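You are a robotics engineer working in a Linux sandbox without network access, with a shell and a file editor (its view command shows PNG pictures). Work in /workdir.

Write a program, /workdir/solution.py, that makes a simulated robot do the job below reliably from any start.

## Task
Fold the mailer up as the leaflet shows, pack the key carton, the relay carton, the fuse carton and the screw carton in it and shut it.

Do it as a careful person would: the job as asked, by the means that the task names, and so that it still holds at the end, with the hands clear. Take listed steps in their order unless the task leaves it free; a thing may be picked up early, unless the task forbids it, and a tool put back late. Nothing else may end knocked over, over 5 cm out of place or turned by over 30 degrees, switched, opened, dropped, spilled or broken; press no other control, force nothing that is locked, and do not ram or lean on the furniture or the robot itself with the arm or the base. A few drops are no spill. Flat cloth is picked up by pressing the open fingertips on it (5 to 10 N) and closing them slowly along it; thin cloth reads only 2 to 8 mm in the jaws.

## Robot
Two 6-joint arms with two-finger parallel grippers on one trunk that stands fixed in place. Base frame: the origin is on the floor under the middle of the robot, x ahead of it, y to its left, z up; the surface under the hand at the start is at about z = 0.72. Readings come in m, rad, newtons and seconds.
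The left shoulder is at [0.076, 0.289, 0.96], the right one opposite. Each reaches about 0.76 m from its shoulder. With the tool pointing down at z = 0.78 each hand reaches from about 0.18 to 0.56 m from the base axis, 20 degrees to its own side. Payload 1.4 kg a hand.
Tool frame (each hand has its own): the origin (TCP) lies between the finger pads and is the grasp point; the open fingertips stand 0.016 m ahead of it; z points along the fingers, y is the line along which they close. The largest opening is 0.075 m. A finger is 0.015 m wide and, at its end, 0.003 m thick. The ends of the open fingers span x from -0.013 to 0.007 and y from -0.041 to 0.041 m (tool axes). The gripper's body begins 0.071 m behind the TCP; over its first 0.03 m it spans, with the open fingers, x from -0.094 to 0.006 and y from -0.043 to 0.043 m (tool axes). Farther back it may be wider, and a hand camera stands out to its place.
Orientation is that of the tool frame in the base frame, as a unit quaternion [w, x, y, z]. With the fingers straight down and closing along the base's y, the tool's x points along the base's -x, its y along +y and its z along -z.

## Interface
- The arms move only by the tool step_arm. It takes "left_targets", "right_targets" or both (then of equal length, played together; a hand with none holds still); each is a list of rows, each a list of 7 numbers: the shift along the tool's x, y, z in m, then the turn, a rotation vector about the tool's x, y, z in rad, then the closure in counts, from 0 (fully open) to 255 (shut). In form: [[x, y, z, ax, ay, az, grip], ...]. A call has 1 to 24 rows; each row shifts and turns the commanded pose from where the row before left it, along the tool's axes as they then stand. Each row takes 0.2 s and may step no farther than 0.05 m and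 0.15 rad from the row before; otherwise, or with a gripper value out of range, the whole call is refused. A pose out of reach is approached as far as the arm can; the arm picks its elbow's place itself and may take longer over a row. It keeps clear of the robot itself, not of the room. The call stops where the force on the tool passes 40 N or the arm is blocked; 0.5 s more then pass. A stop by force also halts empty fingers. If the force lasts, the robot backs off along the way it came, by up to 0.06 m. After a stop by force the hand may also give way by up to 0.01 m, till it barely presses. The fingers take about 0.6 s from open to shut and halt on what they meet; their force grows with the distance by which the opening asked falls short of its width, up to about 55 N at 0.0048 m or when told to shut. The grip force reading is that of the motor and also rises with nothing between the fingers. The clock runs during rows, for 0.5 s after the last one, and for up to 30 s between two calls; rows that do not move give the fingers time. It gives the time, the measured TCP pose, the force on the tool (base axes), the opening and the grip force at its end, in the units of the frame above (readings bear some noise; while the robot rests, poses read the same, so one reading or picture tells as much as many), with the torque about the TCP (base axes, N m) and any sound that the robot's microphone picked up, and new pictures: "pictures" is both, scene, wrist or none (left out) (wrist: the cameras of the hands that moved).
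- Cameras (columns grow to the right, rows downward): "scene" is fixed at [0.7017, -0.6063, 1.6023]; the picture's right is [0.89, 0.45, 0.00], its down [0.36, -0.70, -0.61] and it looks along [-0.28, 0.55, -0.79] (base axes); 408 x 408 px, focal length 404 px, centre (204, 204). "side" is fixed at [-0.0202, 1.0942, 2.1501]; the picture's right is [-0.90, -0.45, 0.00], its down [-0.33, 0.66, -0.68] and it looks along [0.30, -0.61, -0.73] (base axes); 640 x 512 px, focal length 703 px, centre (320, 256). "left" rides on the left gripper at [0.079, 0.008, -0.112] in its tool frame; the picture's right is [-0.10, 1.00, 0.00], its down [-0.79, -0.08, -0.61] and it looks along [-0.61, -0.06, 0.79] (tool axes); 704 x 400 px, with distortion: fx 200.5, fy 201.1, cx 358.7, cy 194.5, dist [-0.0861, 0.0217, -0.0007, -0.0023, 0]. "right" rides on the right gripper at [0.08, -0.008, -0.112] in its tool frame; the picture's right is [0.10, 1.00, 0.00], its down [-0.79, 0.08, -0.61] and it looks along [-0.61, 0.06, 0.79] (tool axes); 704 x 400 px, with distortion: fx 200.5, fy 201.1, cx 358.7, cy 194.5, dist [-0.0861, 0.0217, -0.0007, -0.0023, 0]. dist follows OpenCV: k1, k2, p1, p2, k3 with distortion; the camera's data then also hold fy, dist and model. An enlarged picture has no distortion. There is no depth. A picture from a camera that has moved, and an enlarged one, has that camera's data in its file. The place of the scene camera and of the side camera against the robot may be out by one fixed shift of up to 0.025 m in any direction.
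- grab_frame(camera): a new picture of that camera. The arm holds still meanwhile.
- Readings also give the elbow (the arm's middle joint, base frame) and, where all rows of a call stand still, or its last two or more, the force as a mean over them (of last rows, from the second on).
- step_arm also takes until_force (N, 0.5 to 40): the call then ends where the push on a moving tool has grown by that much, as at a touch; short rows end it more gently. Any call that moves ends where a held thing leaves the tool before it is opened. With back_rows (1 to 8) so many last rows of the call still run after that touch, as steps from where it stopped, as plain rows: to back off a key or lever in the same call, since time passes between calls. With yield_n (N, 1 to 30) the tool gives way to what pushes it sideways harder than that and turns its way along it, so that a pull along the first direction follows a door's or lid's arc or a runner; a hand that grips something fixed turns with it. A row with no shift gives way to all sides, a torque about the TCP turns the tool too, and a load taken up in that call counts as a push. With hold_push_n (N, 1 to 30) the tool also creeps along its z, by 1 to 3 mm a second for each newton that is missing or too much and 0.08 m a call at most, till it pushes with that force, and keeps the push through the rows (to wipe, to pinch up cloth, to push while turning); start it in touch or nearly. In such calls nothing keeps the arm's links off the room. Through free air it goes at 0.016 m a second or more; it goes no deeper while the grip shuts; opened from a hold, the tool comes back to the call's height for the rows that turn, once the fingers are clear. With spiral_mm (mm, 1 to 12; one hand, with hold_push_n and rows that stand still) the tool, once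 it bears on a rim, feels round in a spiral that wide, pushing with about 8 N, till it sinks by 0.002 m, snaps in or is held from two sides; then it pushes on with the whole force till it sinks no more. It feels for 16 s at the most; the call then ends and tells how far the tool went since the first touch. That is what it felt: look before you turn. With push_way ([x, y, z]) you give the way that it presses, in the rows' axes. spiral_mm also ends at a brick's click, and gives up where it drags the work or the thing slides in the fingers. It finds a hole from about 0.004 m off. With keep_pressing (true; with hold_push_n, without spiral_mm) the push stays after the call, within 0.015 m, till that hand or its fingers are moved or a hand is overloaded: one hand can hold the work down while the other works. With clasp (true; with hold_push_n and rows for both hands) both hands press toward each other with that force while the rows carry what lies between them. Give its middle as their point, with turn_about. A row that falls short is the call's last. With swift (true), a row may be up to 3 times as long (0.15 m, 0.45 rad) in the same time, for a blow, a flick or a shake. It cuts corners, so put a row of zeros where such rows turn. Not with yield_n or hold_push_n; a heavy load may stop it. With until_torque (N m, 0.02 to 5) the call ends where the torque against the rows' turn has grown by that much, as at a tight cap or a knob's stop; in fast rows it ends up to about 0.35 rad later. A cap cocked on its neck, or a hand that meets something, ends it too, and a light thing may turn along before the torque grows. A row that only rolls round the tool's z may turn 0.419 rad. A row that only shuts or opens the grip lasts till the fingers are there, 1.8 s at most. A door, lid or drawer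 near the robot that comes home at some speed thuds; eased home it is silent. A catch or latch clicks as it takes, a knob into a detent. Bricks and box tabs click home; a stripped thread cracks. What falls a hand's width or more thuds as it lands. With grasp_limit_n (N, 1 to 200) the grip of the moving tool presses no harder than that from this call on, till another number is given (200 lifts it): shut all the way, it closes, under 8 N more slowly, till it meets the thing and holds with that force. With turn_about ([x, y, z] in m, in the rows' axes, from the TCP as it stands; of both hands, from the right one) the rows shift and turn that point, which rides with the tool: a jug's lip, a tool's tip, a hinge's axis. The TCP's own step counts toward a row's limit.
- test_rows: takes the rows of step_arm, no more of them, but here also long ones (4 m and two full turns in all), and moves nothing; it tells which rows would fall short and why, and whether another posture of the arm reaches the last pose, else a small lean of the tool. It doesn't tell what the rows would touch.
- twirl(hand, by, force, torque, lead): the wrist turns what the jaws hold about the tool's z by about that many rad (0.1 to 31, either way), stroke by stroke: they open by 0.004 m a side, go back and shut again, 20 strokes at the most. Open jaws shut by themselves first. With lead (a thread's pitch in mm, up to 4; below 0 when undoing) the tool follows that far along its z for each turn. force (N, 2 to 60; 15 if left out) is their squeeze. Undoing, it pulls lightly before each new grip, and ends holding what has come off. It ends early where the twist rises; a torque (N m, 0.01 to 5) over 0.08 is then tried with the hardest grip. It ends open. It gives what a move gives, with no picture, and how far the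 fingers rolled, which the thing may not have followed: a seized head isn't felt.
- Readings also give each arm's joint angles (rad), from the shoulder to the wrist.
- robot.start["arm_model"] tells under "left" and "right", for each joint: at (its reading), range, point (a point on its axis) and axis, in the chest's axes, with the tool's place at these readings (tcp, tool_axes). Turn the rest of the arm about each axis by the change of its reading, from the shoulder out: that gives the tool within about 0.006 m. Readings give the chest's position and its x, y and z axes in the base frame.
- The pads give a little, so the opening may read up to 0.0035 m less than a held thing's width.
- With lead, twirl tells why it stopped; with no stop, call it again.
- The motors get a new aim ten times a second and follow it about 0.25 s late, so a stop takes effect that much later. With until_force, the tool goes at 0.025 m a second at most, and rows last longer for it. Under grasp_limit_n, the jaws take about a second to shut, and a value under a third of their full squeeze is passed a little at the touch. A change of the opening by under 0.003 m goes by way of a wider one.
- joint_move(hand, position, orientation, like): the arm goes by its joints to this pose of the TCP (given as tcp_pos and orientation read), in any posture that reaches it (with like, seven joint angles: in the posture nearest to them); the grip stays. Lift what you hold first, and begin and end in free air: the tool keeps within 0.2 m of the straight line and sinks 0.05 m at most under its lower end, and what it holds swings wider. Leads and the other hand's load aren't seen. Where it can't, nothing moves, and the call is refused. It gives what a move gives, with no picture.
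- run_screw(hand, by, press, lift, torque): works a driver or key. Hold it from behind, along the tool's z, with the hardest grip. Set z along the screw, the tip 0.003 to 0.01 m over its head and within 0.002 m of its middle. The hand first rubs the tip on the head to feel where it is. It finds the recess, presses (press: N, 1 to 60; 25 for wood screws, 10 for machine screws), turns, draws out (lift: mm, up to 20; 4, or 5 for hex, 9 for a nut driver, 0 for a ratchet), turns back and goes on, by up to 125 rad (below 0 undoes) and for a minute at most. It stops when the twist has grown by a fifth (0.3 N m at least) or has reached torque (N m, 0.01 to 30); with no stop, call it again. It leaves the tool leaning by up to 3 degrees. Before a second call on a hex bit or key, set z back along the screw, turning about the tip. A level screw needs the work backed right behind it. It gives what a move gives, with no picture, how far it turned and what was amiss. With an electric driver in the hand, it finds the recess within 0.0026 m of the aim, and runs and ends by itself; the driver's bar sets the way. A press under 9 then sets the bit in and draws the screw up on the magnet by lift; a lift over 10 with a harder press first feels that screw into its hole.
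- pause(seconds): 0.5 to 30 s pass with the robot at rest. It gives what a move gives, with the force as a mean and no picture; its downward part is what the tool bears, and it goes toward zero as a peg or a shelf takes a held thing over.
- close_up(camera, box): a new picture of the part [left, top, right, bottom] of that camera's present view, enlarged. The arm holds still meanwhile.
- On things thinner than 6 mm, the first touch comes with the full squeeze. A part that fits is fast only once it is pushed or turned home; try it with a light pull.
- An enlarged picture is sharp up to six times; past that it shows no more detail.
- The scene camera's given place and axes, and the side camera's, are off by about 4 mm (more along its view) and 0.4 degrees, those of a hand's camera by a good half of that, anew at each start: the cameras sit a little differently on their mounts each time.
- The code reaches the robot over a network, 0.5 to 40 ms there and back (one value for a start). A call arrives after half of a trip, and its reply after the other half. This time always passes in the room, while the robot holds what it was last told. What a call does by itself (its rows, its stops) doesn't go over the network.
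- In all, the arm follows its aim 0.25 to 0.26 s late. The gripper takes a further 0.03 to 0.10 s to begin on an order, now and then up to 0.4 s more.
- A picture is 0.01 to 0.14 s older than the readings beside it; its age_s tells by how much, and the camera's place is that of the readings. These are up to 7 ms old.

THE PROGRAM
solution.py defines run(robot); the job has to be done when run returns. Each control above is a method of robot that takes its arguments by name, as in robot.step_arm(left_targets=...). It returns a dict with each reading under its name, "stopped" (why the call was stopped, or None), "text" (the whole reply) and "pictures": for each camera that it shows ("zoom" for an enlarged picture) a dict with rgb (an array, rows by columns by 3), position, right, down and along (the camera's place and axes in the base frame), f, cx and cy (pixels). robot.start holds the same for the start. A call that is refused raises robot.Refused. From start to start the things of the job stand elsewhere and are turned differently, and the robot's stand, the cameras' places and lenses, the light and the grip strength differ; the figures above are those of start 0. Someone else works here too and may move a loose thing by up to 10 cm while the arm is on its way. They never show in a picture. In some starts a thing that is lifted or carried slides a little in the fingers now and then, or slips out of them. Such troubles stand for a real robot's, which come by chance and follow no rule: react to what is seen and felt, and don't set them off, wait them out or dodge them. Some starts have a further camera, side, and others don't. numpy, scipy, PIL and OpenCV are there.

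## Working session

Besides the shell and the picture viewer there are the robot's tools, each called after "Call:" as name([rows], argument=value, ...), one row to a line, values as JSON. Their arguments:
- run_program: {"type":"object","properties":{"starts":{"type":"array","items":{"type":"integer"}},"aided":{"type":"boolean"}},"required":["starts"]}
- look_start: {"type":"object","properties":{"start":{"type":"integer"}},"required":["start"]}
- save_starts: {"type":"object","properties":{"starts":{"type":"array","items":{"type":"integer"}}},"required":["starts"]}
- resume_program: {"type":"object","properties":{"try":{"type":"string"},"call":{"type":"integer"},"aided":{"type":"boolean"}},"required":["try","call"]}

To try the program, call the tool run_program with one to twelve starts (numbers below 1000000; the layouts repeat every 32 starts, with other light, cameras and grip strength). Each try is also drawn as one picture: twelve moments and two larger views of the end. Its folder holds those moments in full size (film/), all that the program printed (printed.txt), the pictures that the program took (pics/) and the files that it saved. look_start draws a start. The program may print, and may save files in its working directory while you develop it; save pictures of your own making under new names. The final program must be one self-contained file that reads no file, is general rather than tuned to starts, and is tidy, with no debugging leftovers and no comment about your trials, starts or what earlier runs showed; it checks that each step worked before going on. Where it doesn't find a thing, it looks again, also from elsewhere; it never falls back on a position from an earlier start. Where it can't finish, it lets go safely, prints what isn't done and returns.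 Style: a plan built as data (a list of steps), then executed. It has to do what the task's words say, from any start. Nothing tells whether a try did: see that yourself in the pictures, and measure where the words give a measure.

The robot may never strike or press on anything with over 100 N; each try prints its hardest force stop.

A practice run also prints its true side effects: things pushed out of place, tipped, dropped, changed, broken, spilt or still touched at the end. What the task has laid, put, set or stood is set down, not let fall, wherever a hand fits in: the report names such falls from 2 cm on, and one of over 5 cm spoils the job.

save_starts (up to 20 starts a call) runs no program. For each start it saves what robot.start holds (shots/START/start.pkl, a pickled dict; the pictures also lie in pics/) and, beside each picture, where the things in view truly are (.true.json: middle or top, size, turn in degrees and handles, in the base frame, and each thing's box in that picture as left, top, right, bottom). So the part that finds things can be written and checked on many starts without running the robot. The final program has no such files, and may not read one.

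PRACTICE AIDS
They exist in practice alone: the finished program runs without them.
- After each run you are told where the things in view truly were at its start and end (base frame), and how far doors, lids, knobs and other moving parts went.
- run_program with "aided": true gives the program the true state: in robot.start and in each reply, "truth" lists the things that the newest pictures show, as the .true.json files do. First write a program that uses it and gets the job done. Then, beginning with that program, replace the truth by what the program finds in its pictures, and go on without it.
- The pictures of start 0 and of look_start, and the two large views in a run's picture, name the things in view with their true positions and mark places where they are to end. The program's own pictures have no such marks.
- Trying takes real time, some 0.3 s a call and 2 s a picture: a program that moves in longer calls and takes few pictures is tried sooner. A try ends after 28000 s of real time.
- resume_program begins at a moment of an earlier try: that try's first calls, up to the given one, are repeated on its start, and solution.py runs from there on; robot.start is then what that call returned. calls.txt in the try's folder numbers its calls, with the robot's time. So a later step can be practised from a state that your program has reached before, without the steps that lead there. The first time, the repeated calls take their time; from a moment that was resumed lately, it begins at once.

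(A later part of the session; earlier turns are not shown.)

```bash
cd /workdir; cat dev/ops.py
```

```text
from lib import *
I=np.interp
N=leaning(0,0,90)
HN={1:'right',-1:'left'}
def on(panel,p,**ang): return apply(panel_frames({k.replace('_',' '):v for k,v in ang.items()})[panel],p)
def resume(robot,f,n):
    return X(robot,glob.glob(f'/workdir/runs/{f}*/c{n}.st')[0])
def ori(side,front=0,fin=90): return turn((0,1,0),side)@turn((1,0,0),front)@leaning(0,0,fin)
FLIP=np.diag([-1.,1,1]); FY=np.diag([1.,-1,1])
def mir(w):
    w=dict(w)
    if w['p'] is not None: w['p']=FLIP@np.array(w['p'],float)
    if w['R'] is not None: w['R']=FLIP@w['R']@FY
    if w['tip'] is not None: w['tip']=FY@np.array(w['tip'],float)
    w['push']=FLIP@w['push']; return w
def A(x,s,W=None,O=None,tag='',**k):
    f=lambda P: None if P is None else [w if s>0 else mir(w) for w in (P if isinstance(P,list) else [P])]
    if not x.go(*((f(O),f(W)) if s>0 else (f(W),f(O))),tag=tag,**k):
        x.zoom('zz',(0,30,40),80); raise Trouble('stopped')
def T_(x,s,W,tag='',**k):
    for w in W:
        A(x,s,w,tag=tag,wait=0,**k)
        if not hasattr(x,'dry'): x.arms[HN[s]].steer()
def relax(x,s): x.arms[HN[s]].bias=np.zeros(6)
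def dwell(x,s,w,z,n=5):
    for i in range(n):
        if x.tip(HN[s])[2]<z: break
        A(x,s,w,tag='dwell',wait=6)
def holdpath(p,R,f=20,z=90,tip=TIP): return [to((*p,z),R,opening=0,tip=tip),to((*p,15),speed=20),to((*p,2),push=(0,0,-2),speed=4),to((*p,2),push=(0,0,-2)),to((*p,2),push=(0,0,-f))]
def here(x,s): return x.tip(HN[s],x.arms[HN[s]].aim)*(s,1,1)
def unhold(x,s,z=90):
    p=here(x,-s)*(-1,1,1); return [to(p),to((p[0],p[1],z),speed=25)]
def ang(x,n):
    n={'front':'front wall','back':'back wall','tuck':'tuck flap'}.get(n,n)
    return x.th['mailer '+n]['now']
def pic(x,s,name,box=(200,40,520,280)): x.wz(name,HN[s],box)
def TM(x): m=x.th['mailer']; return flat_frame(*np.array(m['centre'][:2])*1e3,m['yaw'])
def anchor(x): x.D=x.M@inv(TM(x))
def follow(x): x.M=x.D@TM(x)
def fix(x,s,tag=''):
    v=x.look(HN[s])[0]; T,info,n=fit_flat(v,x.M,getattr(x,'flat',NAMES)); M=v.pose@T; d=untwist(inv(x.M)@M); tip=x.tip(HN[s])
    x.p('    fix',tag,n,'at tip',np.round(apply(inv(x.M)@M,tip)-tip,1),np.round(np.degrees(d[3:]),1),x.angles())
    if n>50 and np.abs(d[3:5]).max()<.05: x.M=M
    x.save()
def meas(x,s,tag=''):
    a=x.arms[HN[s]]; v=x.look(HN[s])[0]; T,info,n=fit_flat(v,x.M,getattr(x,'flat',NAMES)); H=inv(T)@inv(a.mount); g=a.gap/2
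    x.p('    meas',tag,n,np.round(apply(H,[(1,-g,16),(1,g,16)]),1).tolist(),x.angles())
def pinch(x,s,p,out,R0,tx=1,end=-25,near=36.5,help=6,P=11,tilt=1.6,F=20,gap=75,look=False,spin=.12,slow=True):
    """p: where the near finger's inner face goes"""
    R=lambda t: turn((-sin(out),cos(out),0),t)@R0
    sy=np.sign(R0[:2,1]@[cos(out),sin(out)]); u=np.array([cos(out),sin(out),0]); D=np.array((0,0,-F))-u*help; M=x.M; p=np.array(p)-1.5*u[:2]
    A(x,s,to((*p,35),R(tilt),opening=gap,tip=(tx,-(gap/2+1.5)*sy,16)),tag='over',wait=2); fix(x,s)
    A(x,s,[to((*p,9),speed=10),to((*p,2.5),push=(0,0,-1),speed=3),to((*p,2.5),push=(0,0,-5)),to((*p,2),push=(0,0,-12)),to((*p,2),push=D)],tag='press',wait=2)
    if look: meas(x,s)
    A(x,s,to((*p,2),push=D,opening=0),tag='pinch',wait=1,grasp_limit_n=P)
    if look: meas(x,s)
    t=(tx,-(near+(gap-75)/2)*sy,16)
    if slow: A(x,s,[to((*p,2),R(-2.5),push=D,tip=t)],spin=.008,tag='roll')
    A(x,s,to((*p,2),R(end),push=D,tip=t),spin=spin,tag='roll',wait=0)
    held=x.arms[HN[s]].gap>50 or hasattr(x,'dry')
    A(x,s,to((*p,3),push=(0,0,-10),opening=75),tag='open',wait=3,grasp_limit_n=200)
    A(x,s,[to(np.array((*p,20))+u*3,speed=12),to((*p,60),R(0))],tag='up'); x.M=M
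    if not held: raise Trouble('slipped')


def Rs(lean,hd=0,rho=0): return turn((1,0,0),rho)@turn((0,0,1),hd)@turn((0,1,0),lean)@N
def row(table,a):
    t=np.array(table,float); return [I(a,t[:,0],c) for c in t[:,1:].T]
def tagged(w,**k): return w|dict(ang={n.replace('_',' '):v for n,v in k.items()})
def front_pinch(x,s):
    A(x,s,to((40,-50,100),leaning(0,0,180),tip=TIP),to((-190,-20,130),N,tip=TIP),tag='to')
    pinch(x,s,(40,-50),-90,leaning(0,0,180),end=-35,near=35)
    x.flat=[n for n in NAMES if 'front' not in n]
def front_wall(x,s,tag='a'):
    A(x,s,[to((60,-134,60),ori(0,12,180),tip=(1,37.5,16),opening=75),to((60,-134,40))],holdpath((-65,25),leaning(32,15,90)),tag='hold',wait=2)
    A(x,s,to((60,-130,4),speed=8),tag='low')
    def arc(a,f=3.5,rad=0,way=None):
        P=np.array([-63*cos(a)+2,63*sin(a)-12]) if a<=90 else np.array([-54*cos(a)-2*sin(a),1.4+54*sin(a)-2*cos(a)]); w=a if way is None else way
        return tagged(to((60,-61.5+P[0],P[1]),push=(0,f*sin(w)+rad*cos(a),f*cos(w)-rad*sin(a))),front=max(a,15))
    A(x,s,[arc(15,0,5),arc(25,3,4),arc(35,3,3),arc(45,3.5,2),arc(55),arc(65)],speed=5,tag='65')
    T_(x,s,[arc(a,f,0,w) for a,f,w in((80,4,80),(92,4.2,92),(105,4.5,105),(116,5,116),(126,5,126),(134,5.5,136))],speed=8,tag='134'); pic(x,s,tag+'0')
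    A(x,s,[arc(146,14,0,160),arc(155,27,0,170)],speed=4,tag='press',wait=3); dwell(x,s,arc(155,27,0,170),24); pic(x,s,tag+'1'); relax(x,s)
    A(x,s,[arc(a,0) for a in(158,140,120,100,85)]+[to((60,-85,49)),to((60,-90,110))],speed=12,tag='back'); pic(x,s,tag+'2'); follow(x)
    x.ang=dict(front=90); x.ang.update({h+' front ear':-41 for h in HANDS})
def back_wall(x,s,tag='b'):
    A(x,s,[to((150,-20,140),N,tip=TIP),to((120,120,110),leaning(25,90,90))],unhold(x,s,110),tag='to')
    pinch(x,s,(76,197),0,leaning(30,90,90),tx=6,end=-26,F=18,P=10)
    A(x,s,to((165,190,50),Rs(55,-20),tip=(1,-39,16),opening=75),holdpath((-55,-15),ori(-22,5,100),z=110),tag='hold',wait=2)
    A(x,s,[to((165,190,30)),to((160,190,3),speed=6)],tag='down',wait=2)
    A(x,s,[to((97,190,3),push=(-1,0,0),speed=3)],tag='in')
    def b(th,f=1.5,X=97): return tagged(to(on('back',(X,190,-2),back=th),Rs(55+th/10,min(0,-20+th/5),th*.55),push=(0,-f*sin(th),f*cos(th))),back=th)
    A(x,s,[b(a) for a in(10,20,30,45,60,72)],speed=12,tag='90'); x.zoom(tag+'0',(0,60,60),80)
    A(x,s,[b(a,0) for a in(60,45,35,25)]+[to(on('back',(190,190,-8),back=25))],speed=25,tag='back'); x.zoom(tag+'1',(0,60,60),80); follow(x)
OVER=((15,90,145,3,55,21,76),(35,75,145,3,55,18,78),(60,75,145,3,58,4,87),(80,75,140,3,50,-3,95),(95,75,130,4,38,-3,102),(110,72,105,5,30,0,105),(122,70,80,5,30,0,105),(133,65,56,5,30,0,105),(148,65,55,4,26,0,105),(162,65,55,3,22,0,105))
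def back_over(x,s,tag='c'):
    def b(th,f=0,way=None,X=None):
        Xt,r,off,*o=row(OVER,th); w=th if way is None else way
        return tagged(to(on('back',(X or Xt,61.5+r,-off),back=th),ori(*o),push=(0,-f*sin(w),f*cos(w)),tip=TIP,opening=0),back=max(th,33),lid=I(th,(150,162),(0,-14)))
    A(x,s,b(15,X=175),[to(here(x,-s)*(-1,1,1)),to((-70,-20,100),speed=20),to((-178,-20,100))]+holdpath((-180,-15),ori(-28,0),z=40),tag='hold',wait=2)
    A(x,s,b(15),tag='under',speed=15)
    A(x,s,[b(a,I(a,(30,90),(0,2))) for a in(35,50,65,80,95)],speed=15,tag='95'); x.zoom(tag+'0',(0,60,60),80)
    T_(x,s,[b(110,2.2,112),b(122,3,128),b(128,3.7,136),b(134,5,145)],speed=10,tag='134'); pic(x,s,tag+'1')
    A(x,s,[b(146,14,162),b(155,27,170)],speed=4,tag='press',wait=3); dwell(x,s,b(155,27,170),24); pic(x,s,tag+'2'); relax(x,s)
    A(x,s,[b(a) for a in(158,145,133,122,110,95,80)]+[to((190,95,125),ori(45,5))],speed=15,tag='back'); x.zoom(tag+'3',(0,60,60),80); follow(x)
    x.ang.update(back=88,lid=0); x.ang.update({h+' back ear':-41 for h in HANDS}); x.flat=[n for n in x.flat if not any(k in n for k in('back','lid','tuck','wing'))]
EAR={'back':((-60,24,40,0,75),(-45,19,40,0,75),(-15,9,40,0,75),(15,5,40,3,75),(45,5,40,10,72),(75,5,40,20,60),(105,4,40,30,50),(135,3,38,37,42),(170,3,30,42,28)),
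     'front':((-60,8,5,15,185),(-45,6,5,15,185),(-15,6,15,15,190),(15,5,30,10,190),(45,5,40,10,190),(75,5,45,10,190),(105,5,45,8,190),(135,6,40,0,185),(170,4,30,-10,180))}
def ear(x,s,wall,tag='e',w0=86,peak=174):
    sy=1 if wall=='back' else -1; n=f'right {wall} ear'
    def P(e,f=0,more=0):
        off,*o=row(EAR[wall],e); T=panel_frames({wall:w0-6*(e>130)*(f>0),n:e})[n]
        return to(apply(T,(145,sy*(61.5+20),-off-more)),ori(*o),push=T[:3,2]*f,tip=TIP,opening=0)|dict(ang={f'{HN[s]} {wall} ear':max(e,-41 if f or e<0 else 86)})
    p=P(-48,0,4)['p']
    if wall=='back': A(x,s,[to((215,110,70),ori(35,10,75),tip=TIP,opening=0),to((170,135,30)),to(p+(8,12,0),speed=12),P(-48,0,4)|dict(speed=6)],tag='pre')
    else: A(x,s,[to((170,-30,130),ori(20,10,140),tip=TIP,opening=0),to(p+(0,-4,75),ori(*EAR[wall][1][2:])),P(-48,0,4)|dict(speed=15)],tag='pre')
    pic(x,s,tag+'0')
    A(x,s,[P(e,1.3) for e in(-35,-15,5,25,45,65,85,105,125,145,160,peak)],speed=8,tag='in',wait=2); pic(x,s,tag+'1')
    A(x,s,[P(e) for e in(150,125,105,85,65)]+[to((160,sy*25,50),speed=15),to((200,0,100),ori(30,5,100))],speed=12,tag='back'); pic(x,s,tag+'2')
def ears(x,s,tag):
    ear(x,s,'back',tag+'b'); ear(x,s,'front',tag+'f')
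def rehold(x,s,p,R): A(x,s,O=unhold(x,s,50)+holdpath(p,R,z=50),tag='hold',wait=2)
def swap(x,s,p,R,z=100):
    """hand s (which held) lets go, the other one holds"""
    A(x,s,[to(here(x,s)),to(here(x,s)*(1,1,0)+(0,0,z),speed=25)],holdpath(p,R,z=z),tag='swap',wait=2)
def SP(o,t,i,r,off=0,Y=-12):
    T=panel_frames({'right outer':o,'right top':t,'right inner':i})['right inner']
    return apply(T,(173.2+r,Y,-off)),T[:3,2],T[:3,0]
def sw(x,s,o,t,i,r,side,f=0,drag=0,gap=0,off=0,front=25,face=0,**k):
    p,n,d=SP(o,t,i,r,off); h=HN[s]
    return to(p,ori(side,front),push=n*f+d*drag,opening=gap,tip=(1,gap/2+face,16),**k)|dict(ang={h+' outer':o,h+' top':t,h+' inner':i})
def square_front(x,s,tag='q'):
    R=ori(0,0,180); P=lambda z,Y=-63: (40,Y,z)
    A(x,s,[to((90,-50,120),ori(0,0,150),tip=TIP,opening=75),to(P(90,-66),R),to(P(25,-66),speed=20)],tag='over',wait=2)
    A(x,s,to(P(25),opening=24),tag='near',wait=2); grip(x,s,15)
    A(x,s,to(P(25),ori(0,-4,180),push=(0,0,-1)),tag='lean',wait=2); pic(x,s,tag+'0')
    A(x,s,to(opening=40),tag='open',wait=2,grasp_limit_n=200)
    A(x,s,to(P(100),R,speed=25),tag='up'); pic(x,s,tag+'1'); x.ang=x.ang|dict(front=90)
def square_back(x,s,tag='r',B=88,twist=-20):
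    def w(b,e,out=0,**k):
        T=panel_frames({'back':b,'right wing':e})['right wing']; R=T[:3,:3]@turn((1,0,0),-90)@ori(25,0,0)
        return to(apply(T,(108,192,1.4))-R[:,2]*out,R,tip=TIP,**k)|dict(ang={'back':b,HN[s]+' wing':e})
    A(x,s,[to((210,20,170),ori(20,0,45),tip=TIP,opening=75),w(82,5,65),w(82,5,0,speed=20)],tag='over',wait=2)
    A(x,s,w(84,5,opening=20),tag='near',wait=2); grip(x,s,15)
    A(x,s,w(B,twist),tag='twist',spin=.06,wait=2); x.zoom(tag+'0',(0,60,60),80)
    A(x,s,w(B,-2),tag='twist',spin=.06,wait=2)
    A(x,s,w(B,-2,opening=50),tag='open',wait=2,grasp_limit_n=200)
    A(x,s,[w(B,-2,80,speed=25),to((220,0,150),ori(25,10,60))],tag='out'); x.zoom(tag+'1',(0,60,60),80)
def grip(x,s,F):
    A(x,s,to(opening=0,push=x.M[:3,:3].T@getattr(x.arms[HN[s]],'push',np.zeros(3))*(s,1,1)),tag='grip',wait=1,grasp_limit_n=F)
def side_lift(x,s,tag,F=4.5):
    A(x,s,[to((252,-12,70),ori(50,15),opening=0,tip=TIP),to((250,-12,15),speed=20),to((248,-12,2),speed=5),to((240,-12,2),push=(-2,0,0),speed=3),to((239,-12,2),push=(-F,0,0))],tag='edge',wait=2)
    A(x,s,[to((176+63*cos(a),-12,2+63*sin(a)),push=np.array((-f*cos(a)-1.5*sin(a),0,1.5*cos(a)-f*sin(a)))) for a,f in((8,F),(16,F),(26,F),(36,F),(46,4),(56,3),(66,2))],speed=5,tag='lift'); pic(x,s,tag+'a')
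    A(x,s,[to((216,-12,50)),to((232,-12,36)),to((255,-12,30),speed=15)],speed=8,tag='off'); pic(x,s,tag+'b')
def side_raise(x,s,tag):
    A(x,s,[to((248,-12,3),ori(50,15),speed=8),to((214,-12,3),speed=6)],tag='under')
    def w(o,r,f): return sw(x,s,o,16,14,r,I(o,(10,90),(50,25)),f,-.5,off=3,front=I(o,(0,60),(15,25)))
    A(x,s,[w(o,r,1.2) for o,r in((0,36),(15,33),(30,30))],speed=10,tag='30'); pic(x,s,tag+'0')
    A(x,s,[w(o,r,f) for o,r,f in((45,28,1.3),(60,26,1.4),(75,24,1.5),(91,22,2))],speed=12,tag='92'); pic(x,s,tag+'1')
def side_top(x,s,tag):
    for k,W in enumerate(([(30,14,25,30,3.5),(45,14,24,60,4)],[(60,15,22,70,4.5),(75,15,20,70,4.5),(88,15,18,70,4.5)])):
        T_(x,s,[sw(x,s,91,t,i,22,sd,f,gap=g,face=2) for t,i,sd,g,f in W],speed=5,tag='top'); pic(x,s,tag+str(k+2))
def side_down(x,s,tag):
    def w(i,r,f=2.5,t=90,drag=.5):
        p=SP(90,t,i,r)[0]; side=I(i,(14,40),(15,0)); gap=float(np.clip((106.5-p[0])/cos(side),8,75))
        return sw(x,s,90,t,i,r,side,f,drag,gap)
    T_(x,s,[w(15,32,3.5),w(18,42,3),w(25,50)],speed=6,tag='slide'); pic(x,s,tag+'4')
    T_(x,s,[w(i,50) for i in(38,50)],speed=8,tag='50'); relax(x,s)
    A(x,s,[w(62,50,2),w(74,50,1)],speed=8,tag='74'); pic(x,s,tag+'5')
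    side_seat(x,s,tag)
def side_seat(x,s,tag):
    A(x,s,to((93,-12,14),ori(0,25),tip=TIP,push=(0,0,-1)),tag='centre',wait=2); grip(x,s,200)
    for k in range(5):
        A(x,s,to((99,-12,15)),tag='centre',wait=3)
        if x.arms[HN[s]].gap<11 or hasattr(x,'dry'): break
    else: raise Trouble('not seated')
    grip(x,s,7)
    for F in (12,15,18,21,24):
        z=x.tip(HN[s])[2]
        A(x,s,to((99,-12,z-2),push=(0,0,-F)),tag='down',wait=2)
        if hasattr(x,'dry') or 'click' in x.r['text'] or z<10: break
    A(x,s,to((99,-12,x.tip(HN[s])[2]+1)),tag='ease'); pic(x,s,tag+'6')
    A(x,s,to(opening=35),tag='open',wait=2,grasp_limit_n=200)
    A(x,s,to((100,-25,100),speed=20),tag='up',wait=2); pic(x,s,tag+'7')
    x.ang=x.ang|{HN[s]+' '+n:90 for n in('outer','top','inner')}
def ridge(x,s,tag):
    R=ori(0,12,35); P=lambda z,f=0,**k: to((97,-2,z),R,push=(0,0,-f),tip=(3,0,16),opening=0,**k)
    A(x,s,to((130,-20,120)),unhold(x,s,110)+[to((-220,-20,120))],tag='away')
    A(x,s,[to((110,-10,110),ori(0,15,45),tip=TIP,opening=0),P(90),P(72,speed=8),P(67,2,speed=3),P(66,14)],tag='ridge',wait=3)
    A(x,s,[P(67),P(110,speed=20)],tag='up',wait=1); pic(x,s,tag+'8')
def side(x,s,tag,hold=((-62,-32),ori(0,11,94))):
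    A(x,s,to((230,-12,110),ori(25,15),opening=0,tip=TIP),holdpath(*hold,z=110),tag='hold',wait=2)
    side_lift(x,s,tag); side_raise(x,s,tag); side_top(x,s,tag); side_down(x,s,tag); ridge(x,s,tag)

def front_hold(x,s,X=-68,place=None):
    """the other hand takes the front wall"""
    R=ori(0,0,0); P=lambda z,**k: to((X,-62,z),R,tip=TIP,**k)
    A(x,-s,[mir(w) for w in(to((-130,-60,130),ori(0,0,45),tip=TIP,opening=40),P(95),P(34,speed=20))],tag='over',wait=2)
    A(x,-s,to(opening=16),tag='near'); grip(x,-s,200)
    if place:
        A(x,-s,mir(P(36)),tag='lift'); x.M=flat_frame(place[0],place[1]*s,-90)
        if hasattr(x,'dry'): x.c.M=x.M
        A(x,-s,[mir(P(36)),mir(P(33))],tag='carry',speed=15,spin=.06,wait=2)
    A(x,-s,mir(P(34,push=(0,0,-10))),tag='hold')
    if place and not hasattr(x,'dry'): x.zoom('zc',(0,30,60),80); x.D=x.D.copy(); follow(x)
def front_free(x,s):
    p=here(x,-s); A(x,-s,to(p),tag='ease'); A(x,-s,to(opening=30),tag='open',wait=2,grasp_limit_n=200)
    A(x,-s,[to((p[0],p[1],95),speed=25),to((200,-50,130),ori(10,0,120))],tag='up')
def wingP(x,s,e,f=0,gap=75,off=0,r=42,lean=55,out=0,S=62):
    T=panel_frames({'back':90,'right wing':e})['right wing']; R=ori(lean,0,0)
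    return to(apply(T,(92.4+r,124.4+S,-off))-R[:,2]*out,R,push=T[:3,2]*f,opening=gap,tip=(1,gap/2,16))|dict(ang={HN[s]+' wing':e})
def wing(x,s,tag):
    W=lambda *a,**k: wingP(x,s,*a,**k)
    A(x,s,[to((230,20,150),ori(30,0,45),tip=TIP,opening=75),W(0,off=22,out=50),W(0,off=22)],tag='behind',wait=2)
    A(x,s,[W(e,f,off=o) for e,f,o in((0,0,8),(15,1.5,4),(30,2,3),(50,2.3,2),(70,2.5,1),(90,2.5,0))],speed=8,tag='90'); x.zoom(tag+'0',(0,60,110),70)
    A(x,s,[W(e,f,g) for e,f,g in((105,2.5,66),(120,2,55),(135,1,42),(150,0,28),(163,0,18))],speed=8,tag='163',wait=2); x.zoom(tag+'1',(0,60,110),70)
    A(x,s,to((54,59,126),tip=TIP),tag='centre'); grip(x,s,200); A(x,s,to(),wait=3,tag='flat'); x.zoom(tag+'2',(0,60,110),70)
def wing_off(x,s,tag):
    W=lambda *a,**k: wingP(x,s,*a,**k)
    A(x,s,[W(e,0,g) for e,g in((150,28),(135,42),(120,55),(100,68),(80,70))]+[W(75,0,70,out=70)|dict(speed=25,ang={HN[s]+' wing':90})],speed=12,tag='off',wait=2); x.zoom(tag+'3',(0,60,110),70)
def tuckP(x,s,lam,tau,N=0,T=0,rho=40,off=0,X=20,R=None,gap=0,fin=180,front=0,side=0,B=90):
    F=panel_frames({'back':B,'lid':lam,'tuck':tau})['tuck']; R=ori(side,front,fin)
    return to(apply(F,(X,244.1+rho,-off)),R,push=F[:3,2]*N+F[:3,1]*T,opening=gap,tip=(1,-gap/2*np.sign(R[1,1]),16))|dict(ang=dict(lid=lam,tuck=tau))
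def tuck_fold(x,s,tag):
    P=lambda *a,**k: tuckP(x,s,*a,X=40,side=20,**k)
    A(x,s,[to((150,30,250),ori(20,0,135),tip=TIP,opening=0),to((60,88,255),ori(20,0,180)),P(0,0,off=22)],tag='behind',wait=2)
    A(x,s,[P(0,t,n,off=o) for t,n,o in((0,0,10),(15,3,5),(30,4,3),(50,4.5,2),(70,4.5,1),(90,4.5,0),(110,4.5,0))],speed=8,tag='110',wait=2); x.zoom(tag+'0',(0,60,150),70)
    A(x,s,[P(0,t) for t in(90,70,50)]+[to((60,30,260)),to((200,0,230),ori(20,0,135))],speed=15,tag='off'); x.zoom(tag+'1',(0,60,150),70)
```

```bash
cd /workdir; cat src/p1_geom.py src/p2_arm.py src/p3_mailer.py src/p6_rig.py
```

```text
import cv2
import numpy as np
from scipy.optimize import least_squares
from scipy.spatial.transform import Rotation

# ---------------------------------------------------------------- geometry

HANDS = ('left', 'right')
BENCH = 720.0


def sin(a):
    return np.sin(np.radians(a))


def cos(a):
    return np.cos(np.radians(a))


def unit(v):
    v = np.asarray(v, float)
    return v / (np.linalg.norm(v, axis=-1, keepdims=True) + 1e-12)


def turn(axis, degrees):
    return Rotation.from_rotvec(unit(axis) * np.radians(degrees)).as_matrix()


def frame(p=(0, 0, 0), R=np.eye(3)):
    T = np.eye(4)
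    T[:3, :3], T[:3, 3] = R, p
    return T


def flat_frame(x, y, yaw, z=BENCH):
    return frame((x, y, z), turn((0, 0, 1), yaw))


def yaw_of(T):
    return np.degrees(np.arctan2(T[1, 0], T[0, 0]))


def wrap(a, period=360):
    return (a + period / 2) % period - period / 2


def inv(T):
    return frame(-T[:3, :3].T @ T[:3, 3], T[:3, :3].T)


def apply(T, P):
    return np.asarray(P, float) @ T[:3, :3].T + T[:3, 3]


def twist(v):
    return frame(v[:3], Rotation.from_rotvec(v[3:6]).as_matrix())


def untwist(T):
    return np.r_[T[:3, 3], Rotation.from_matrix(T[:3, :3]).as_rotvec()]


def blend(A, B, t):
    return A @ twist(untwist(inv(A) @ B) * t)


def tool(z, fin):
    """Orientation with the fingers along z and their fins (the tool's -x) toward `fin`."""
    z = unit(z)
    x = unit(z * (z @ fin) - np.asarray(fin, float))
    return np.column_stack([x, np.cross(z, x), z])


def leaning(tilt, toward, fin):
    """Fingers `tilt` degrees off straight down, tips toward heading `toward`, fins toward heading `fin`."""
    return turn((sin(toward), -cos(toward), 0), tilt) @ tool((0, 0, -1), (cos(fin), sin(fin), 0))

# ---------------------------------------------------------------- arms

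JOINTS = [0, 1, 3, 4, 5, 6]
STIFFNESS = np.array([80, 80, 80, 10, 10, 10]) * 1e3      # N mm / rad
FLEX = np.array([.5, .5, 4, 4, 4, 4]) * 1e-6              # rad / N mm, beyond the encoders
DRAG = np.array([4, 13, 8, 6, 8, 6]) * 1e-3               # rad by which friction holds a joint back
SHOULDER_TORQUE = 9600                                    # N mm; with more, the arm counts as blocked
MOST_BIAS = np.array([.03, .03, .03, .12, .1, .05])
LINK_MASS = np.array([1.3, 1, .45, .4, .65])
OPEN = 75.0
TIP = np.array([1., 0, 16])


def read_pose(reply, hand):
    w, x, y, z = reply[hand + '_orientation']
    return frame(np.array(reply[hand + '_tcp_pos']) * 1e3, Rotation.from_quat([x, y, z, w]).as_matrix())


class Arm:
    """One arm: its kinematics, what calibration adds to them, and the command that it holds."""

    def __init__(self, start, hand):
        model, chest = start['arm_model'][hand], np.array(start['chest position'])
        self.hand, self.side = hand, 1 if hand == 'right' else -1
        self.at, self.range = np.array(model['at'])[JOINTS], np.array(model['range'])[JOINTS]
        self.points, self.axes = (np.array(model['point'])[JOINTS] + chest) * 1e3, unit(np.array(model['axis'])[JOINTS])
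        self.home = frame((np.array(model['tcp']) + chest) * 1e3, Rotation.from_matrix(np.array(model['tool_axes']).T).as_matrix())
        self.skew = [np.cross(np.eye(3), a) for a in self.axes]
        self.nominal_mount = frame((79.5, -7.75 * self.side, -111.3),
                                   Rotation.from_euler('xyz', (-37.74, 0, 90 - 5.585 * self.side), degrees=True).as_matrix())
        self.mount, self.offset, self.gain = self.nominal_mount, np.zeros(6), np.zeros(6)
        self.drag, self.bias, self.way = DRAG, np.zeros(6), np.zeros(6)
        self.opening, self.tip = OPEN, TIP
        self.read(start)
        self.restart(start)

    def read(self, reply):
        self.q = np.array(reply[self.hand + '_joint angles'])[JOINTS]
        self.gap = reply[self.hand + '_finger_gap'] * 1e3
        self.force, self.torque = np.array(reply[self.hand + '_force']), np.array(reply[self.hand + '_torque']) * 1e3

    def restart(self, reply):
        """Take up the command from where the arm stands."""
        self.sent, self.aim, self.goal = read_pose(reply, self.hand), self.pose(), self.q.copy()
        self.push, self.bias = np.zeros(3), np.zeros(6)

    def chain(self, q):
        R, p, axes, points = np.eye(3), np.zeros(3), [], []
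        for d, axis, point, K in zip(q - self.at, self.axes, self.points, self.skew):
            axes.append(R @ axis)
            points.append(R @ point + p)
            R = R @ (np.eye(3) + np.sin(d) * K + (1 - np.cos(d)) * K @ K)
            p = points[-1] - R @ point
        return frame(p, R) @ self.home, np.array(axes), np.array(points)

    def jacobian(self, q):
        T, axes, points = self.chain(q)
        return T, np.vstack([np.cross(axes, T[:3, 3] - points).T, axes.T])

    def gravity(self, q):
        T, A, P = self.chain(q)
        centres = np.array([(P[1] + P[2]) / 2, (P[2] + P[3]) / 2, P[4], P[5], apply(T, (-40, 0, -80))])
        levers = np.array([np.zeros(3)] + [LINK_MASS[j - 1:] @ (centres[j - 1:] - P[j]) for j in range(1, 6)])
        return 9.81 * (A[:, 1] * levers[:, 0] - A[:, 0] * levers[:, 1])

    def error(self, q):
        """By how much the joints truly stand beyond the readings q."""
        return self.offset + self.gain * (q - self.at) + FLEX * self.gravity(q)

    def pose(self):
        """Where the tool truly is."""
        load = self.jacobian(self.q)[1].T @ np.r_[self.force, self.torque] * (np.linalg.norm(self.force) > 6)
        return self.chain(self.q + self.error(self.q) + FLEX * load / 2)[0]

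    def solve(self, T, q):
        """Readings at which the tool is truly at T, and the miss in mm."""
        q = q + self.error(q)
        for _ in range(40):
            A, J = self.jacobian(q)
            e = np.r_[T[:3, 3] - A[:3, 3], Rotation.from_matrix(T[:3, :3] @ A[:3, :3].T).as_rotvec() * 200]
            if np.abs(e).max() < .05:
                break
            J[3:] *= 200
            d = J.T @ np.linalg.solve(J @ J.T + 100 * np.eye(6), e)
            q = q + d * min(1, .5 / np.abs(d).max())
        return q - self.error(q - self.error(q)), np.abs(e).max()

    def room(self, q):
        """How far, in rad, the joints are from their stops and the elbow from straight."""
        return min((q - self.range[:, 0]).min(), (self.range[:, 1] - q).min(), q[2] - .4)

    def reach(self, T):
        q, miss = self.solve(T, self.at)
        return self.room(q) if miss < 1 else -1 - miss / 100

    def steer(self):
        """Lean the command against what keeps the tool off its aim."""
        lag = self.goal - self.solve(self.pose(), self.q)[0]
        self.bias = np.clip(self.bias + .7 * lag, -MOST_BIAS, MOST_BIAS)

    def command(self, T, push):
        """The pose to send so that the soft joints bring the tool to T with its tip pushing so."""
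        q, _ = self.solve(T, self.goal)
        self.way, self.goal = np.clip(self.way + (q - self.goal) / .002, -1, 1), q
        A, J = self.jacobian(q)
        torque = J.T @ np.r_[push, np.cross(A[:3, :3] @ self.tip, push)]
        torque *= min(1, SHOULDER_TORQUE / (abs(torque[1]) + 1))
        return self.chain(q + self.way * self.drag + self.bias + torque * (1 / STIFFNESS + FLEX / 2))[0]

# ---------------------------------------------------------------- the mailer
# Its frame: the origin under the middle of the floor, x to the right, y toward the lid.

CARD = 2.8


def mirrored(outline):
    return [(-x, y) for x, y in outline][::-1]


def make_panels():
    """name: (parent, a point of the crease, its direction, outline on the flat blank)."""
    def whole(half):
        return half + mirrored(half)
    ear = [(100, 64.3), (153, 64.3), (157, 68.3), (157, 106), (133, 119.3), (100, 121.7)]
    panels = {
        'floor': (None, None, None, whole([(103.2, -61.5), (103.2, 61.5)])),
        'front': ('floor', (0, -61.5), (-1, 0), whole([(0, -114), (7, -117), (10, -124), (100, -124), (100, -61.5)])[1:]),
        'back': ('floor', (0, 61.5), (1, 0), whole([(100, 61.5), (100, 124.4)])),
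        'lid': ('back', (0, 124.4), (1, 0), whole([(92.4, 124.4), (92.4, 244.1)])),
        'tuck': ('lid', (0, 244.1), (1, 0), whole([(87.3, 244.1), (87.3, 278), (84.5, 288), (77, 296.5), (65, 300)]))}
    for name, parent, outline in (
            ('front ear', 'front', [(x, -y) for x, y in ear][::-1]),
            ('back ear', 'back', ear),
            ('wing', 'lid', [(92.4, 126.7), (106, 130.4), (119, 138.8), (131, 154), (145.4, 176.5), (145.4, 218), (92.4, 236.6)]),
            ('outer', 'floor', [(103.2, -62.7), (166.4, -62.7), (166.4, 62.7), (103.2, 62.7)]),
            ('top', '{} outer', [(166.4, -58.7), (173.2, -58.4), (173.2, 58.4), (166.4, 58.7)]),
            ('inner', '{} top', [(173.2, -58.4), (233.4, -55.7), (233.4, 55.7), (173.2, 58.4)])):
        for side, hand in zip((-1, 1), HANDS):
            panels[f'{hand} {name}'] = (parent.format(hand), (side * outline[0][0], 0), (0, -side),
                                        outline if side > 0 else mirrored(outline))
    return panels


PANELS = make_panels()
NAMES = list(PANELS)
SLOTS = [[(x + dx, y + dy) for dx, dy in ((-2.1, -12.7), (-2.1, 12.7), (2.1, 12.7), (2.1, -12.7))]
         for x in (-96.5, 96.5) for y in (-31.8, 31.8)]


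def panel_frames(angles):
    """For each panel, the motion from the flat blank to its place with the creases at these angles."""
    frames = {'floor': np.eye(4)}
    for name, (parent, point, way, _) in list(PANELS.items())[1:]:
        a, K, c = angles.get(name, 0), np.array([[0, 0, way[1]], [0, 0, -way[0]], [-way[1], way[0], 0]]), np.array([*point, CARD / 2])
        R = np.eye(3) + sin(a) * K + (1 - cos(a)) * K @ K
        frames[name] = frames[parent] @ frame(c - R @ c, R)
    return frames


def on_crease(name, m):
    for child, (parent, point, way, outline) in list(PANELS.items())[1:]:
        k = 0 if way[1] else 1
        span = [v[1 - k] for v in outline if v[k] == point[k]]
        if name in (child, parent) and abs(m[k] - point[k]) < .01 and min(span) <= m[1 - k] <= max(span):
            return True
    return False


def make_edges(step=4):
    """Points along all outlines: panel, x, y, direction, whether on a crease."""
    rows = []
    for i, name in enumerate(NAMES):
        for loop in [PANELS[name][3]] + (SLOTS if name == 'floor' else []):
            for a, b in zip(np.array(loop, float), np.roll(loop, -1, 0)):
                n = int(np.linalg.norm(b - a) / step)
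                for t in (np.arange(n) + .5) / max(n, 1):
                    m = a + (b - a) * t
                    if abs(m[0]) > 233 and 19 < abs(m[1]) < 44:
                        m[0] = np.copysign(236.3, m[0])
                    rows.append([i, *m, *unit(b - a), on_crease(name, m)])
    return np.array(rows)


EDGES = make_edges()

# ---------------------------------------------------------------- moving


class Trouble(Exception):
    """A step cannot be done."""


def to(p=None, R=None, push=(0, 0, 0), opening=None, tip=None, speed=None):
    """A waypoint: where the tool's point `tip` goes, the tool's orientation, its push in N and the opening."""
    return dict(p=p, R=R, push=np.array(push, float), opening=opening, tip=tip, speed=speed)


def rows_between(A, B, opening):
    v = untwist(inv(A) @ B)
    n = int(max(np.linalg.norm(v[:3]) / 49, np.linalg.norm(v[3:]) / .148)) + 1
    grip = int(round(255 * (1 - opening / OPEN)))
    return [[*map(float, Rotation.from_rotvec(-v[3:] * i / n).apply(v[:3] / n / 1e3)), *map(float, v[3:] / n), grip] for i in range(n)]


class Rig:
    """The robot: both arms, moved along waypoints, and its cameras."""

    def __init__(self, robot):
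        self.robot = robot
        self.arms = {h: Arm(robot.start, h) for h in HANDS}
        self.clicks, self.lags = 0, []

    def call(self, control, **arguments):
        reply = getattr(self.robot, control)(**arguments)
        if 'left_tcp_pos' in reply:
            for arm in self.arms.values():
                arm.read(reply)
        return reply

    def views(self, reply):
        return [View(picture, self.arms.get(name)) for name, picture in reply['pictures'].items()]

    def look(self, *cameras):
        return [self.views(self.call('grab_frame', camera=c))[0] for c in cameras]

    def rows(self, arm, path, place, speed, spin):
        rows = []
        for point in path:
            arm.tip = arm.tip if point['tip'] is None else np.array(point['tip'], float)
            arm.opening = arm.opening if point['opening'] is None else point['opening']
            A, push = arm.aim @ frame(arm.tip), place[:3, :3] @ point['push']
            B = frame(A[:3, 3] if point['p'] is None else apply(place, point['p']),
                      A[:3, :3] if point['R'] is None else place[:3, :3] @ point['R'])
            v = untwist(inv(A) @ B)
            n = int(max(np.linalg.norm(v[:3]) / (point['speed'] or speed), np.linalg.norm(v[3:]) / spin,
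                        np.linalg.norm(push - arm.push) / 4) * .999) + 1
            for t in np.arange(1, n + 1) / n:
                arm.aim = blend(A, B, t) @ frame(-arm.tip)
                command = arm.command(arm.aim, arm.push + (push - arm.push) * t)
                rows += rows_between(arm.sent, command, arm.opening)
                arm.sent = command
            arm.push = push
        return rows

    def move(self, place, paths, speed=35, spin=.13, wait=1, **options):
        """Play waypoints, given per hand in the frame `place`. Tells whether they ran to their end."""
        rows = {h: self.rows(self.arms[h], p if isinstance(p, list) else [p], place, speed, spin) for h, p in paths.items()}
        n = max(map(len, rows.values())) + wait
        for r in rows.values():
            r += [[0] * 6 + r[-1][6:]] * (n - len(r))
        for i in range(0, n, 24):
            reply = self.call('step_arm', **{h + '_targets': r[i:i + 24] for h, r in rows.items()}, **options)
            if reply['stopped'] or 'out of reach' in reply['text']:
                for arm in self.arms.values():
                    arm.restart(reply)
                return False
        return True


    def recover(self):
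        """After a stop, draw both hands back and give the arms a known command again."""
        self.move(np.eye(4), {h: to(apply(a.aim, a.tip - (0, 0, 30)) + (0, 0, 30)) for h, a in self.arms.items()}, speed=15)
        for hand, arm in self.arms.items():
            arm.sent = arm.command(arm.aim, arm.push)
            x, y, z, w = Rotation.from_matrix(arm.sent[:3, :3]).as_quat()
            self.call('joint_move', hand=hand, position=list(map(float, arm.sent[:3, 3] / 1e3)), orientation=list(map(float, (w, x, y, z))))
```

```bash
cd /workdir; cat src/p4_see.py; cat dev/lib.py
```

```text
# ---------------------------------------------------------------- pictures


class View:
    """A picture with its camera; `pose` is the camera's place in the base frame."""

    def __init__(self, picture, arm=None):
        self.arm, self.rgb = arm, picture['rgb']
        self.image = cv2.GaussianBlur(self.rgb.astype(np.float32), (0, 0), .6)
        self.focal = np.array([picture['f'], picture.get('fy', picture['f'])])
        self.centre = np.array([picture['cx'], picture['cy']]) - .5
        self.dist = picture.get('dist')
        if arm:
            self.q, self.gap, self.pose = arm.q, arm.gap, arm.pose() @ arm.mount
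        else:
            axes = np.column_stack([picture['right'], picture['down'], picture['along']])
            self.pose = frame(np.array(picture['position']) * 1e3, Rotation.from_matrix(axes).as_matrix())

    def project(self, P):
        """Pixels of points given in the camera's frame."""
        x, y = np.moveaxis(np.clip(P[..., :2] / np.maximum(P[..., 2:], 1), -3, 3), -1, 0)
        if self.dist is not None:
            k1, k2, p1, p2 = self.dist[:4]
            r = x * x + y * y
            s = 1 + k1 * r + k2 * r * r
            x, y = x * s + 2 * p1 * x * y + p2 * (r + 2 * x * x), y * s + p1 * (r + 2 * y * y) + 2 * p2 * x * y
        return np.stack([x, y], -1) * self.focal + self.centre

    def holds(self, P, border=3):
        u = self.project(P)
        return (P[..., 2] > 20) & (u > border).all(-1) & (u < np.array(self.rgb.shape[1::-1]) - 1 - border).all(-1)

    def sample(self, u):
        flat = u.reshape(-1, 2).astype(np.float32)
        padded = np.vstack([flat, np.zeros((-len(flat) % 256 + 256, 2), np.float32)]).reshape(-1, 256, 2)
        values = cv2.remap(self.image, padded, None, cv2.INTER_LINEAR, borderMode=cv2.BORDER_REPLICATE)
        return values.reshape(-1, 3)[:len(flat)].reshape(*u.shape[:-1], 3)

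    def outline(self, P, D):
        """Pixels and picture normals of edge points P with directions D, in the camera's frame."""
        u = self.project(P)
        t = unit(self.project(P + D * .1) - u)
        return u, np.stack([-t[..., 1], t[..., 0]], -1)


def warmth(rgb):
    """Above 0 on card, below 0 on the bench."""
    return (rgb[..., 0] - rgb[..., 2]) / (rgb.sum(-1) + 30)


def is_card(rgb):
    r, g, b = np.moveaxis(rgb, -1, 0)
    return (warmth(rgb) > .07) & (g - b > .25 * (r - b)) & (g - b < .85 * (r - b))


def find_blank(views, near=None):
    """Match the blank's shape to the card and bench colours of the views, laid out on the bench."""
    cell, half = (5, 64) if near is None else (3, 106)
    centre, span = (np.array([400, -80]), 70) if near is None else (near[:2, 3], 22)
    grid = np.moveaxis(np.mgrid[-span - half:span + half + 1, -span - half:span + half + 1], 0, -1) * cell + centre
    points = np.dstack([grid, np.full(grid.shape[:2], BENCH + CARD)])
    votes = np.zeros(grid.shape[:2], np.float32)
    for view in views:
        P = apply(inv(view.pose), points)
        rgb = view.sample(view.project(P))
        votes += view.holds(P) * (is_card(rgb) * 1. - (warmth(rgb) < -.06))
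    best = []
    for yaw in np.arange(-180, 180, 3) if near is None else yaw_of(near) + np.arange(-18, 19, 1.5):
        shape = np.zeros((2 * half + 1,) * 2, np.uint8)
        for panel in PANELS.values():
            corners = np.array(panel[3]) @ turn((0, 0, 1), yaw)[:2, :2].T / cell + half
            cv2.fillPoly(shape, [np.round(corners[:, ::-1] * 16).astype(np.int32)], 1, shift=4)
        rim = cv2.dilate(shape, np.ones((int(50 / cell) | 1,) * 2)) - shape
        score = cv2.matchTemplate(np.clip(votes, -1, 1), shape - rim.astype(np.float32), cv2.TM_CCORR) / shape.sum()
        i, j = np.unravel_index(score.argmax(), score.shape)
        best.append((score[i, j], *(centre + (np.array([i, j]) - span) * cell), yaw))
    score, x, y, yaw = max(best)
    return flat_frame(x, y, yaw), score


def fit_flat(view, place, panels=NAMES):
    """The flat blank's pose in the camera's frame, its information matrix and the number of edge points found."""
    cut = EDGES[(EDGES[:, 5] == 0) & np.isin(EDGES[:, 0], [NAMES.index(n) for n in panels])]
    P, D = np.c_[cut[:, 1:3], np.full(len(cut), CARD)], np.c_[cut[:, 3:5], np.zeros(len(cut))]
    T = inv(view.pose) @ place
    for radius in (20, 14, 10, 6, 4, 3, 2, 2):
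        u, n = view.outline(apply(T, P), D @ T[:3, :3].T)
        s = np.arange(-radius - 3, radius + 3.01, .5)
        v = view.sample(u[:, None] + n[:, None] * s[:, None])
        drop = v[:, 4:-8, 0] - v[:, 8:-4, 0]
        edge = is_card(v[:, 2:-10]) & ((warmth(v[:, 12:]) < -.05) | (radius < 5) & (v[:, 9:-3, 0] < .6 * v[:, 2:-10, 0]))
        score = drop * edge * np.exp(-.35 * (s[6:-6] / radius) ** 2)
        k, rows = score.argmax(1), np.arange(len(P))
        found = (score[rows, k] > 15) & (k > 0) & (k < score.shape[1] - 1) & view.holds(apply(T, P))
        if found.sum() < 40:
            return T, np.zeros((6, 6)), 0
        k = np.clip(k, 1, score.shape[1] - 2)
        a, b, c = drop[rows, k - 1], drop[rows, k], drop[rows, k + 1]
        target = (u * n).sum(1) + s[6:-6][k] + .5 * np.clip(.5 * (a - c) / (a - 2 * b + c - 1e-6), -1, 1)

        def miss(A):
            return ((view.project(apply(A, P)) * n).sum(1) - target)[found]
        for _ in range(3):
            r = miss(T)
            J = np.stack([(miss(twist(e * 1e-4) @ T) - r) * 1e4 for e in np.eye(6)], 1)
            weight = 1 / (1 + (r / max(.5, radius / 3)) ** 2)
            info = J.T @ (J * weight[:, None])
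            T = twist(-np.linalg.solve(info + np.diag([1e-2] * 3 + [1e2] * 3), J.T @ (weight * r))) @ T
    return T, info, int((np.abs(r) < .7).sum())


FINGER_OUTLINE = np.array([(3, 9.1, -8), (3, 7, 4), (3, 3.6, 22), (3, 0, 16), (-4.7, 0, 16), (-14, 0, 6), (-23, 0, -6)])


def sight_fingers(view):
    """How far the camera sits from its nominal place on the hand, from the outline of the open fingers."""
    t = (np.arange(5)[:, None, None] + .5) / 5
    steps = np.diff(FINGER_OUTLINE, axis=0)
    P, D = (FINGER_OUTLINE[:-1] + t * steps + (0, OPEN / 2, 0)).reshape(-1, 3), np.tile(steps, (5, 1))
    P, D = np.vstack([P, P * (1, -1, 1)]), unit(np.vstack([D, D * (-1, 1, -1)]))
    T = inv(view.arm.nominal_mount)

    def outline(shift):
        return view.outline(apply(T, P - shift), D @ T[:3, :3].T)
    u, n = outline(np.zeros(3))
    shifts = np.mgrid[-13:14, -13:14].reshape(2, -1).T
    inside, outside = (view.sample(u + shifts[:, None] + k * n) for k in (-1.5, 1.5))
    score = np.minimum(np.linalg.norm(outside - inside, axis=-1), 60) - 2 * np.maximum(np.ptp(inside, axis=-1) - 20, 0)
    target = u + np.repeat(shifts[score.reshape(len(shifts), 2, -1).sum(2).argmax(0)], len(P) // 2, 0)
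    shift = least_squares(lambda d: (outline(d)[0] - target).ravel(), np.zeros(3)).x
    s = np.arange(-2.5, 2.51, .1)
    for _ in range(2):
        u, n = outline(shift)
        line = u[:, None] + n[:, None] * s[:, None]
        contrast = np.linalg.norm(view.sample(line + .7 * n[:, None]) - view.sample(line - .7 * n[:, None]), axis=-1)
        target, found = (u * n).sum(1) + s[contrast.argmax(1)], contrast.max(1) > 15
        shift = least_squares(lambda d: ((outline(d)[0] * n).sum(1) - target) * found, shift, loss='cauchy', f_scale=.5).x
    return shift


def calibrate(arms, sights, place):
    """Fit both arms' joint offsets, gains and camera mounts, and the blank's place, to sights of the flat blank."""
    fingers = {h: np.median([sight_fingers(v) for v, _, _ in sights if v.arm is arms[h]], 0) for h in HANDS}
    floor = np.diag(np.r_[[.4] * 3, [.002] * 3] ** 2)
    terms = [(v, T, v.arm.gravity(v.q), np.linalg.cholesky(np.linalg.inv(np.linalg.inv(info) + floor)).T) for v, T, info in sights]
    spread = np.r_[[.1] * 6, [.015] * 6, [.4] * 3, [.004] * 3]

    rest = {h: (arm.jacobian(arm.at)[1], arm.gravity(arm.at)) for h, arm in arms.items()}

    def unpack(x):
        sets = {}
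        for h, p in zip(HANDS, x[3:].reshape(2, -1) * spread):
            nominal = arms[h].nominal_mount
            sets[h] = p[:6], p[6:12], frame(nominal[:3, 3] + fingers[h] + p[12:15], nominal[:3, :3]) @ twist(np.r_[0, 0, 0, p[15:]])
        return place @ flat_frame(*x[:3], z=0), sets

    def misses(x):
        M, sets = unpack(x)
        out = [x[3:], x[:3] / (20, 20, 5)]
        for h, (J, load) in rest.items():
            out.append(J @ (sets[h][0] + FLEX * load) / (4, 6, 3, .04, .04, .04))
        for view, T, load, root in terms:
            offset, gain, mount = sets[view.arm.hand]
            out.append(root @ untwist(inv(view.arm.chain(view.q + offset + gain * (view.q - view.arm.at) + FLEX * load)[0] @ mount) @ M @ inv(T)))
        return np.concatenate(out)
    fit = least_squares(misses, np.zeros(39), loss='soft_l1', f_scale=2, max_nfev=15)
    place, sets = unpack(fit.x)
    for h in HANDS:
        arms[h].offset, arms[h].gain, arms[h].mount = sets[h]
    return place, np.sqrt(np.mean(fit.fun[51:] ** 2))

import sys,glob,pickle,time,json
for _f in sorted(glob.glob('/workdir/src/p*.py')): exec(compile(open(_f).read(),_f,'exec'),globals())
np.set_printoptions(precision=2, suppress=True, linewidth=200)
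def load(s): return pickle.load(open(f'/workdir/shots/{s}/start.pkl','rb'))
def truth(s):
    th={}
    for f in glob.glob(f'/workdir/shots/{s}/pics/*.true.json'):
        for t in json.load(open(f))['things']: th[t['name']]=t
    return th
def grid(ims,cols,name='/workdir/v/a.png',sc=1):
    H=max(i.shape[0] for i in ims); W=max(i.shape[1] for i in ims); o=np.zeros((H*((len(ims)+cols-1)//cols),W*cols,3),np.uint8)
    for k,i in enumerate(ims): o[k//cols*H:k//cols*H+i.shape[0],k%cols*W:k%cols*W+i.shape[1]]=i
    if sc!=1: o=cv2.resize(o,None,fx=sc,fy=sc,interpolation=cv2.INTER_AREA)
    cv2.imwrite(name,o[:,:,::-1])
def short(n):
    S={'mailer front wall':'F','mailer back wall':'B','mailer lid':'lid','mailer tuck flap':'tuck'}
    return S.get(n) or ''.join(w[0] for w in n.split()[1:])
def ints(v): return '['+','.join(str(int(round(x))) for x in v)+']'
class X(Rig):
    flat=NAMES; ang={}
    def __init__(s,robot,state=None):
        s.full=open('full.txt','w'); s.out=open('log.txt','w'); s.robot=robot
        if state:
            s.__dict__.update(pickle.load(open(state,'rb'))); return
        s.calls=0; s.th={}; s.new={}; Rig.__init__(s,robot); s.note(robot.start)
        s.cams={k:View(v) for k,v in robot.start['pictures'].items() if k not in HANDS}
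        s.start=[n for n in range(32) if np.abs(np.array(truth(n)['mailer']['centre'])-s.th['mailer']['centre']).max()<.0015][0] if s.th else None
    def p(s,*a): print(*a,file=s.out,flush=True)
    def note(s,r):
        s.full.write(r['text']+'\n\n'); s.full.flush(); s.r=r
        if r.get('truth'): s.new={t['name']:t for t in r['truth']}; s.th.update(s.new)
    def call(s,c,**k):
        s.calls+=1; r=Rig.call(s,c,**k); s.note(r); return r
    def save(s,name=None):
        for c in s.cams.values(): c.rgb=c.image=None
        pickle.dump({k:v for k,v in s.__dict__.items() if k not in('full','out','robot','r')},open(f'c{s.calls}.st','wb'))
    def calib(s):
        st=s.robot.start; V=[View(p,s.arms.get(n)) for n,p in st['pictures'].items()]; M,_=find_blank(V); sights=[]
        def add(V,M):
            for v in V:
                if v.arm:
                    T,info,n=fit_flat(v,find_blank([v],M)[0])
                    if n>100: sights.append((v,T,info))
                    else: s.p('few',n)
        add(V,M); M,e=calibrate(s.arms,sights,M); c=flat_frame(np.clip(M[0,3],350,400),np.clip(M[1,3],-120,0),0)
        for a in s.arms.values(): a.restart(st)
        for dx,dy,z,tilt,tow,fin in((-20,150,130,0,0,90),(50,160,100,25,20,120),(-30,140,70,10,45,45),(10,150,70,30,90,10)):
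            ok=s.move(c,{h:to((dx,-a.side*dy,z),leaning(tilt,tow*a.side,fin*a.side)) for h,a in s.arms.items()},wait=2)
            if not ok: s.p('calib move failed',s.r['text'][:300])
            add(s.look(*HANDS),M)
        M,e=calibrate(s.arms,sights,M); s.M=M; m=s.th['mailer']
        s.p('cal',round(e,2),ints(M[:2,3]-np.array(m['centre'][:2])*1e3),round(yaw_of(M)-m['yaw'],1),*[f"off{ints(a.offset*1e3)} g{ints(a.gain*1e3)}" for a in s.arms.values()])
        for a in s.arms.values(): a.aim=a.pose()
        pickle.dump(sights,open('sights.pkl','wb'))
    def tip(s,h,T=None):
        a=s.arms[h]; return apply(inv(s.M)@(a.pose() if T is None else T),a.tip)
    def go(s,L=None,R=None,tag='',**k):
        P={h:p for h,p in zip(HANDS,(L,R)) if p is not None}; ok=s.move(s.M,P,**k); r=s.r; o=f"#{s.calls} {tag} "
        for h in P:
            a=s.arms[h]; o+=f"{h[0].upper()}{ints(s.tip(h))} e{ints(s.tip(h)-s.tip(h,a.aim))} F{ints(s.M[:3,:3].T@a.force)} "
            if a.room(a.goal)<.03: o+=f'!!room{a.goal} '
            if abs(a.gap-a.opening)>1.5: o+=f"gap{a.gap:.1f} "
        if r['stopped']: o+='STOP '+r['stopped'][11:90]
        extra=[l for l in r['text'].split('\n') if not l.startswith(('left_','right_','t:','chest','stopped','stops so')) and 'joints allow' not in l]
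        if extra: o+=' | '+' '.join(extra)[:300]
        s.p(o); s.save(); return ok
    def angles(s):
        o=' '.join(f"{short(n)}={t['now']:.0f}" for n,t in sorted(s.new.items()) if 'now' in t and abs(t['now'])>0.6)
        if 'mailer' in s.new:
            m=s.new['mailer']; o+=f" M{ints(apply(inv(s.M),np.array(m['centre'])*1e3))},{m['yaw']-yaw_of(s.M):.0f},{m['tilt']}"
        return o
    def wz(s,name,h,box=(200,40,520,280)):
        r=s.call('close_up',camera=h,box=list(box)); cv2.imwrite(name+'.png',r['pictures']['zoom']['rgb'][:,:,::-1]); s.p('   ',name,s.angles()); s.save()
    def pic(s,name,h):
        v=s.look(h)[0]; cv2.imwrite(name+'.png',v.rgb[:,:,::-1]); s.p('   ',name,s.angles()); pickle.dump((v,s.M,s.new,{k:(a.pose(),a.gap) for k,a in s.arms.items()}),open(name+'.view','wb')); return v
    def zoom(s,name,p=(0,0,30),half=60,cam='scene'):
        c=s.cams[cam]; u=c.project(apply(inv(c.pose)@s.M,p)); s.wz(name,cam,[int(u[0]-half),int(u[1]-half),int(u[0]+half),int(u[1]+half)])
    def setM(s):
        m=s.th['mailer']; s.M=flat_frame(*np.array(m['centre'][:2])*1e3,m['yaw'])
```

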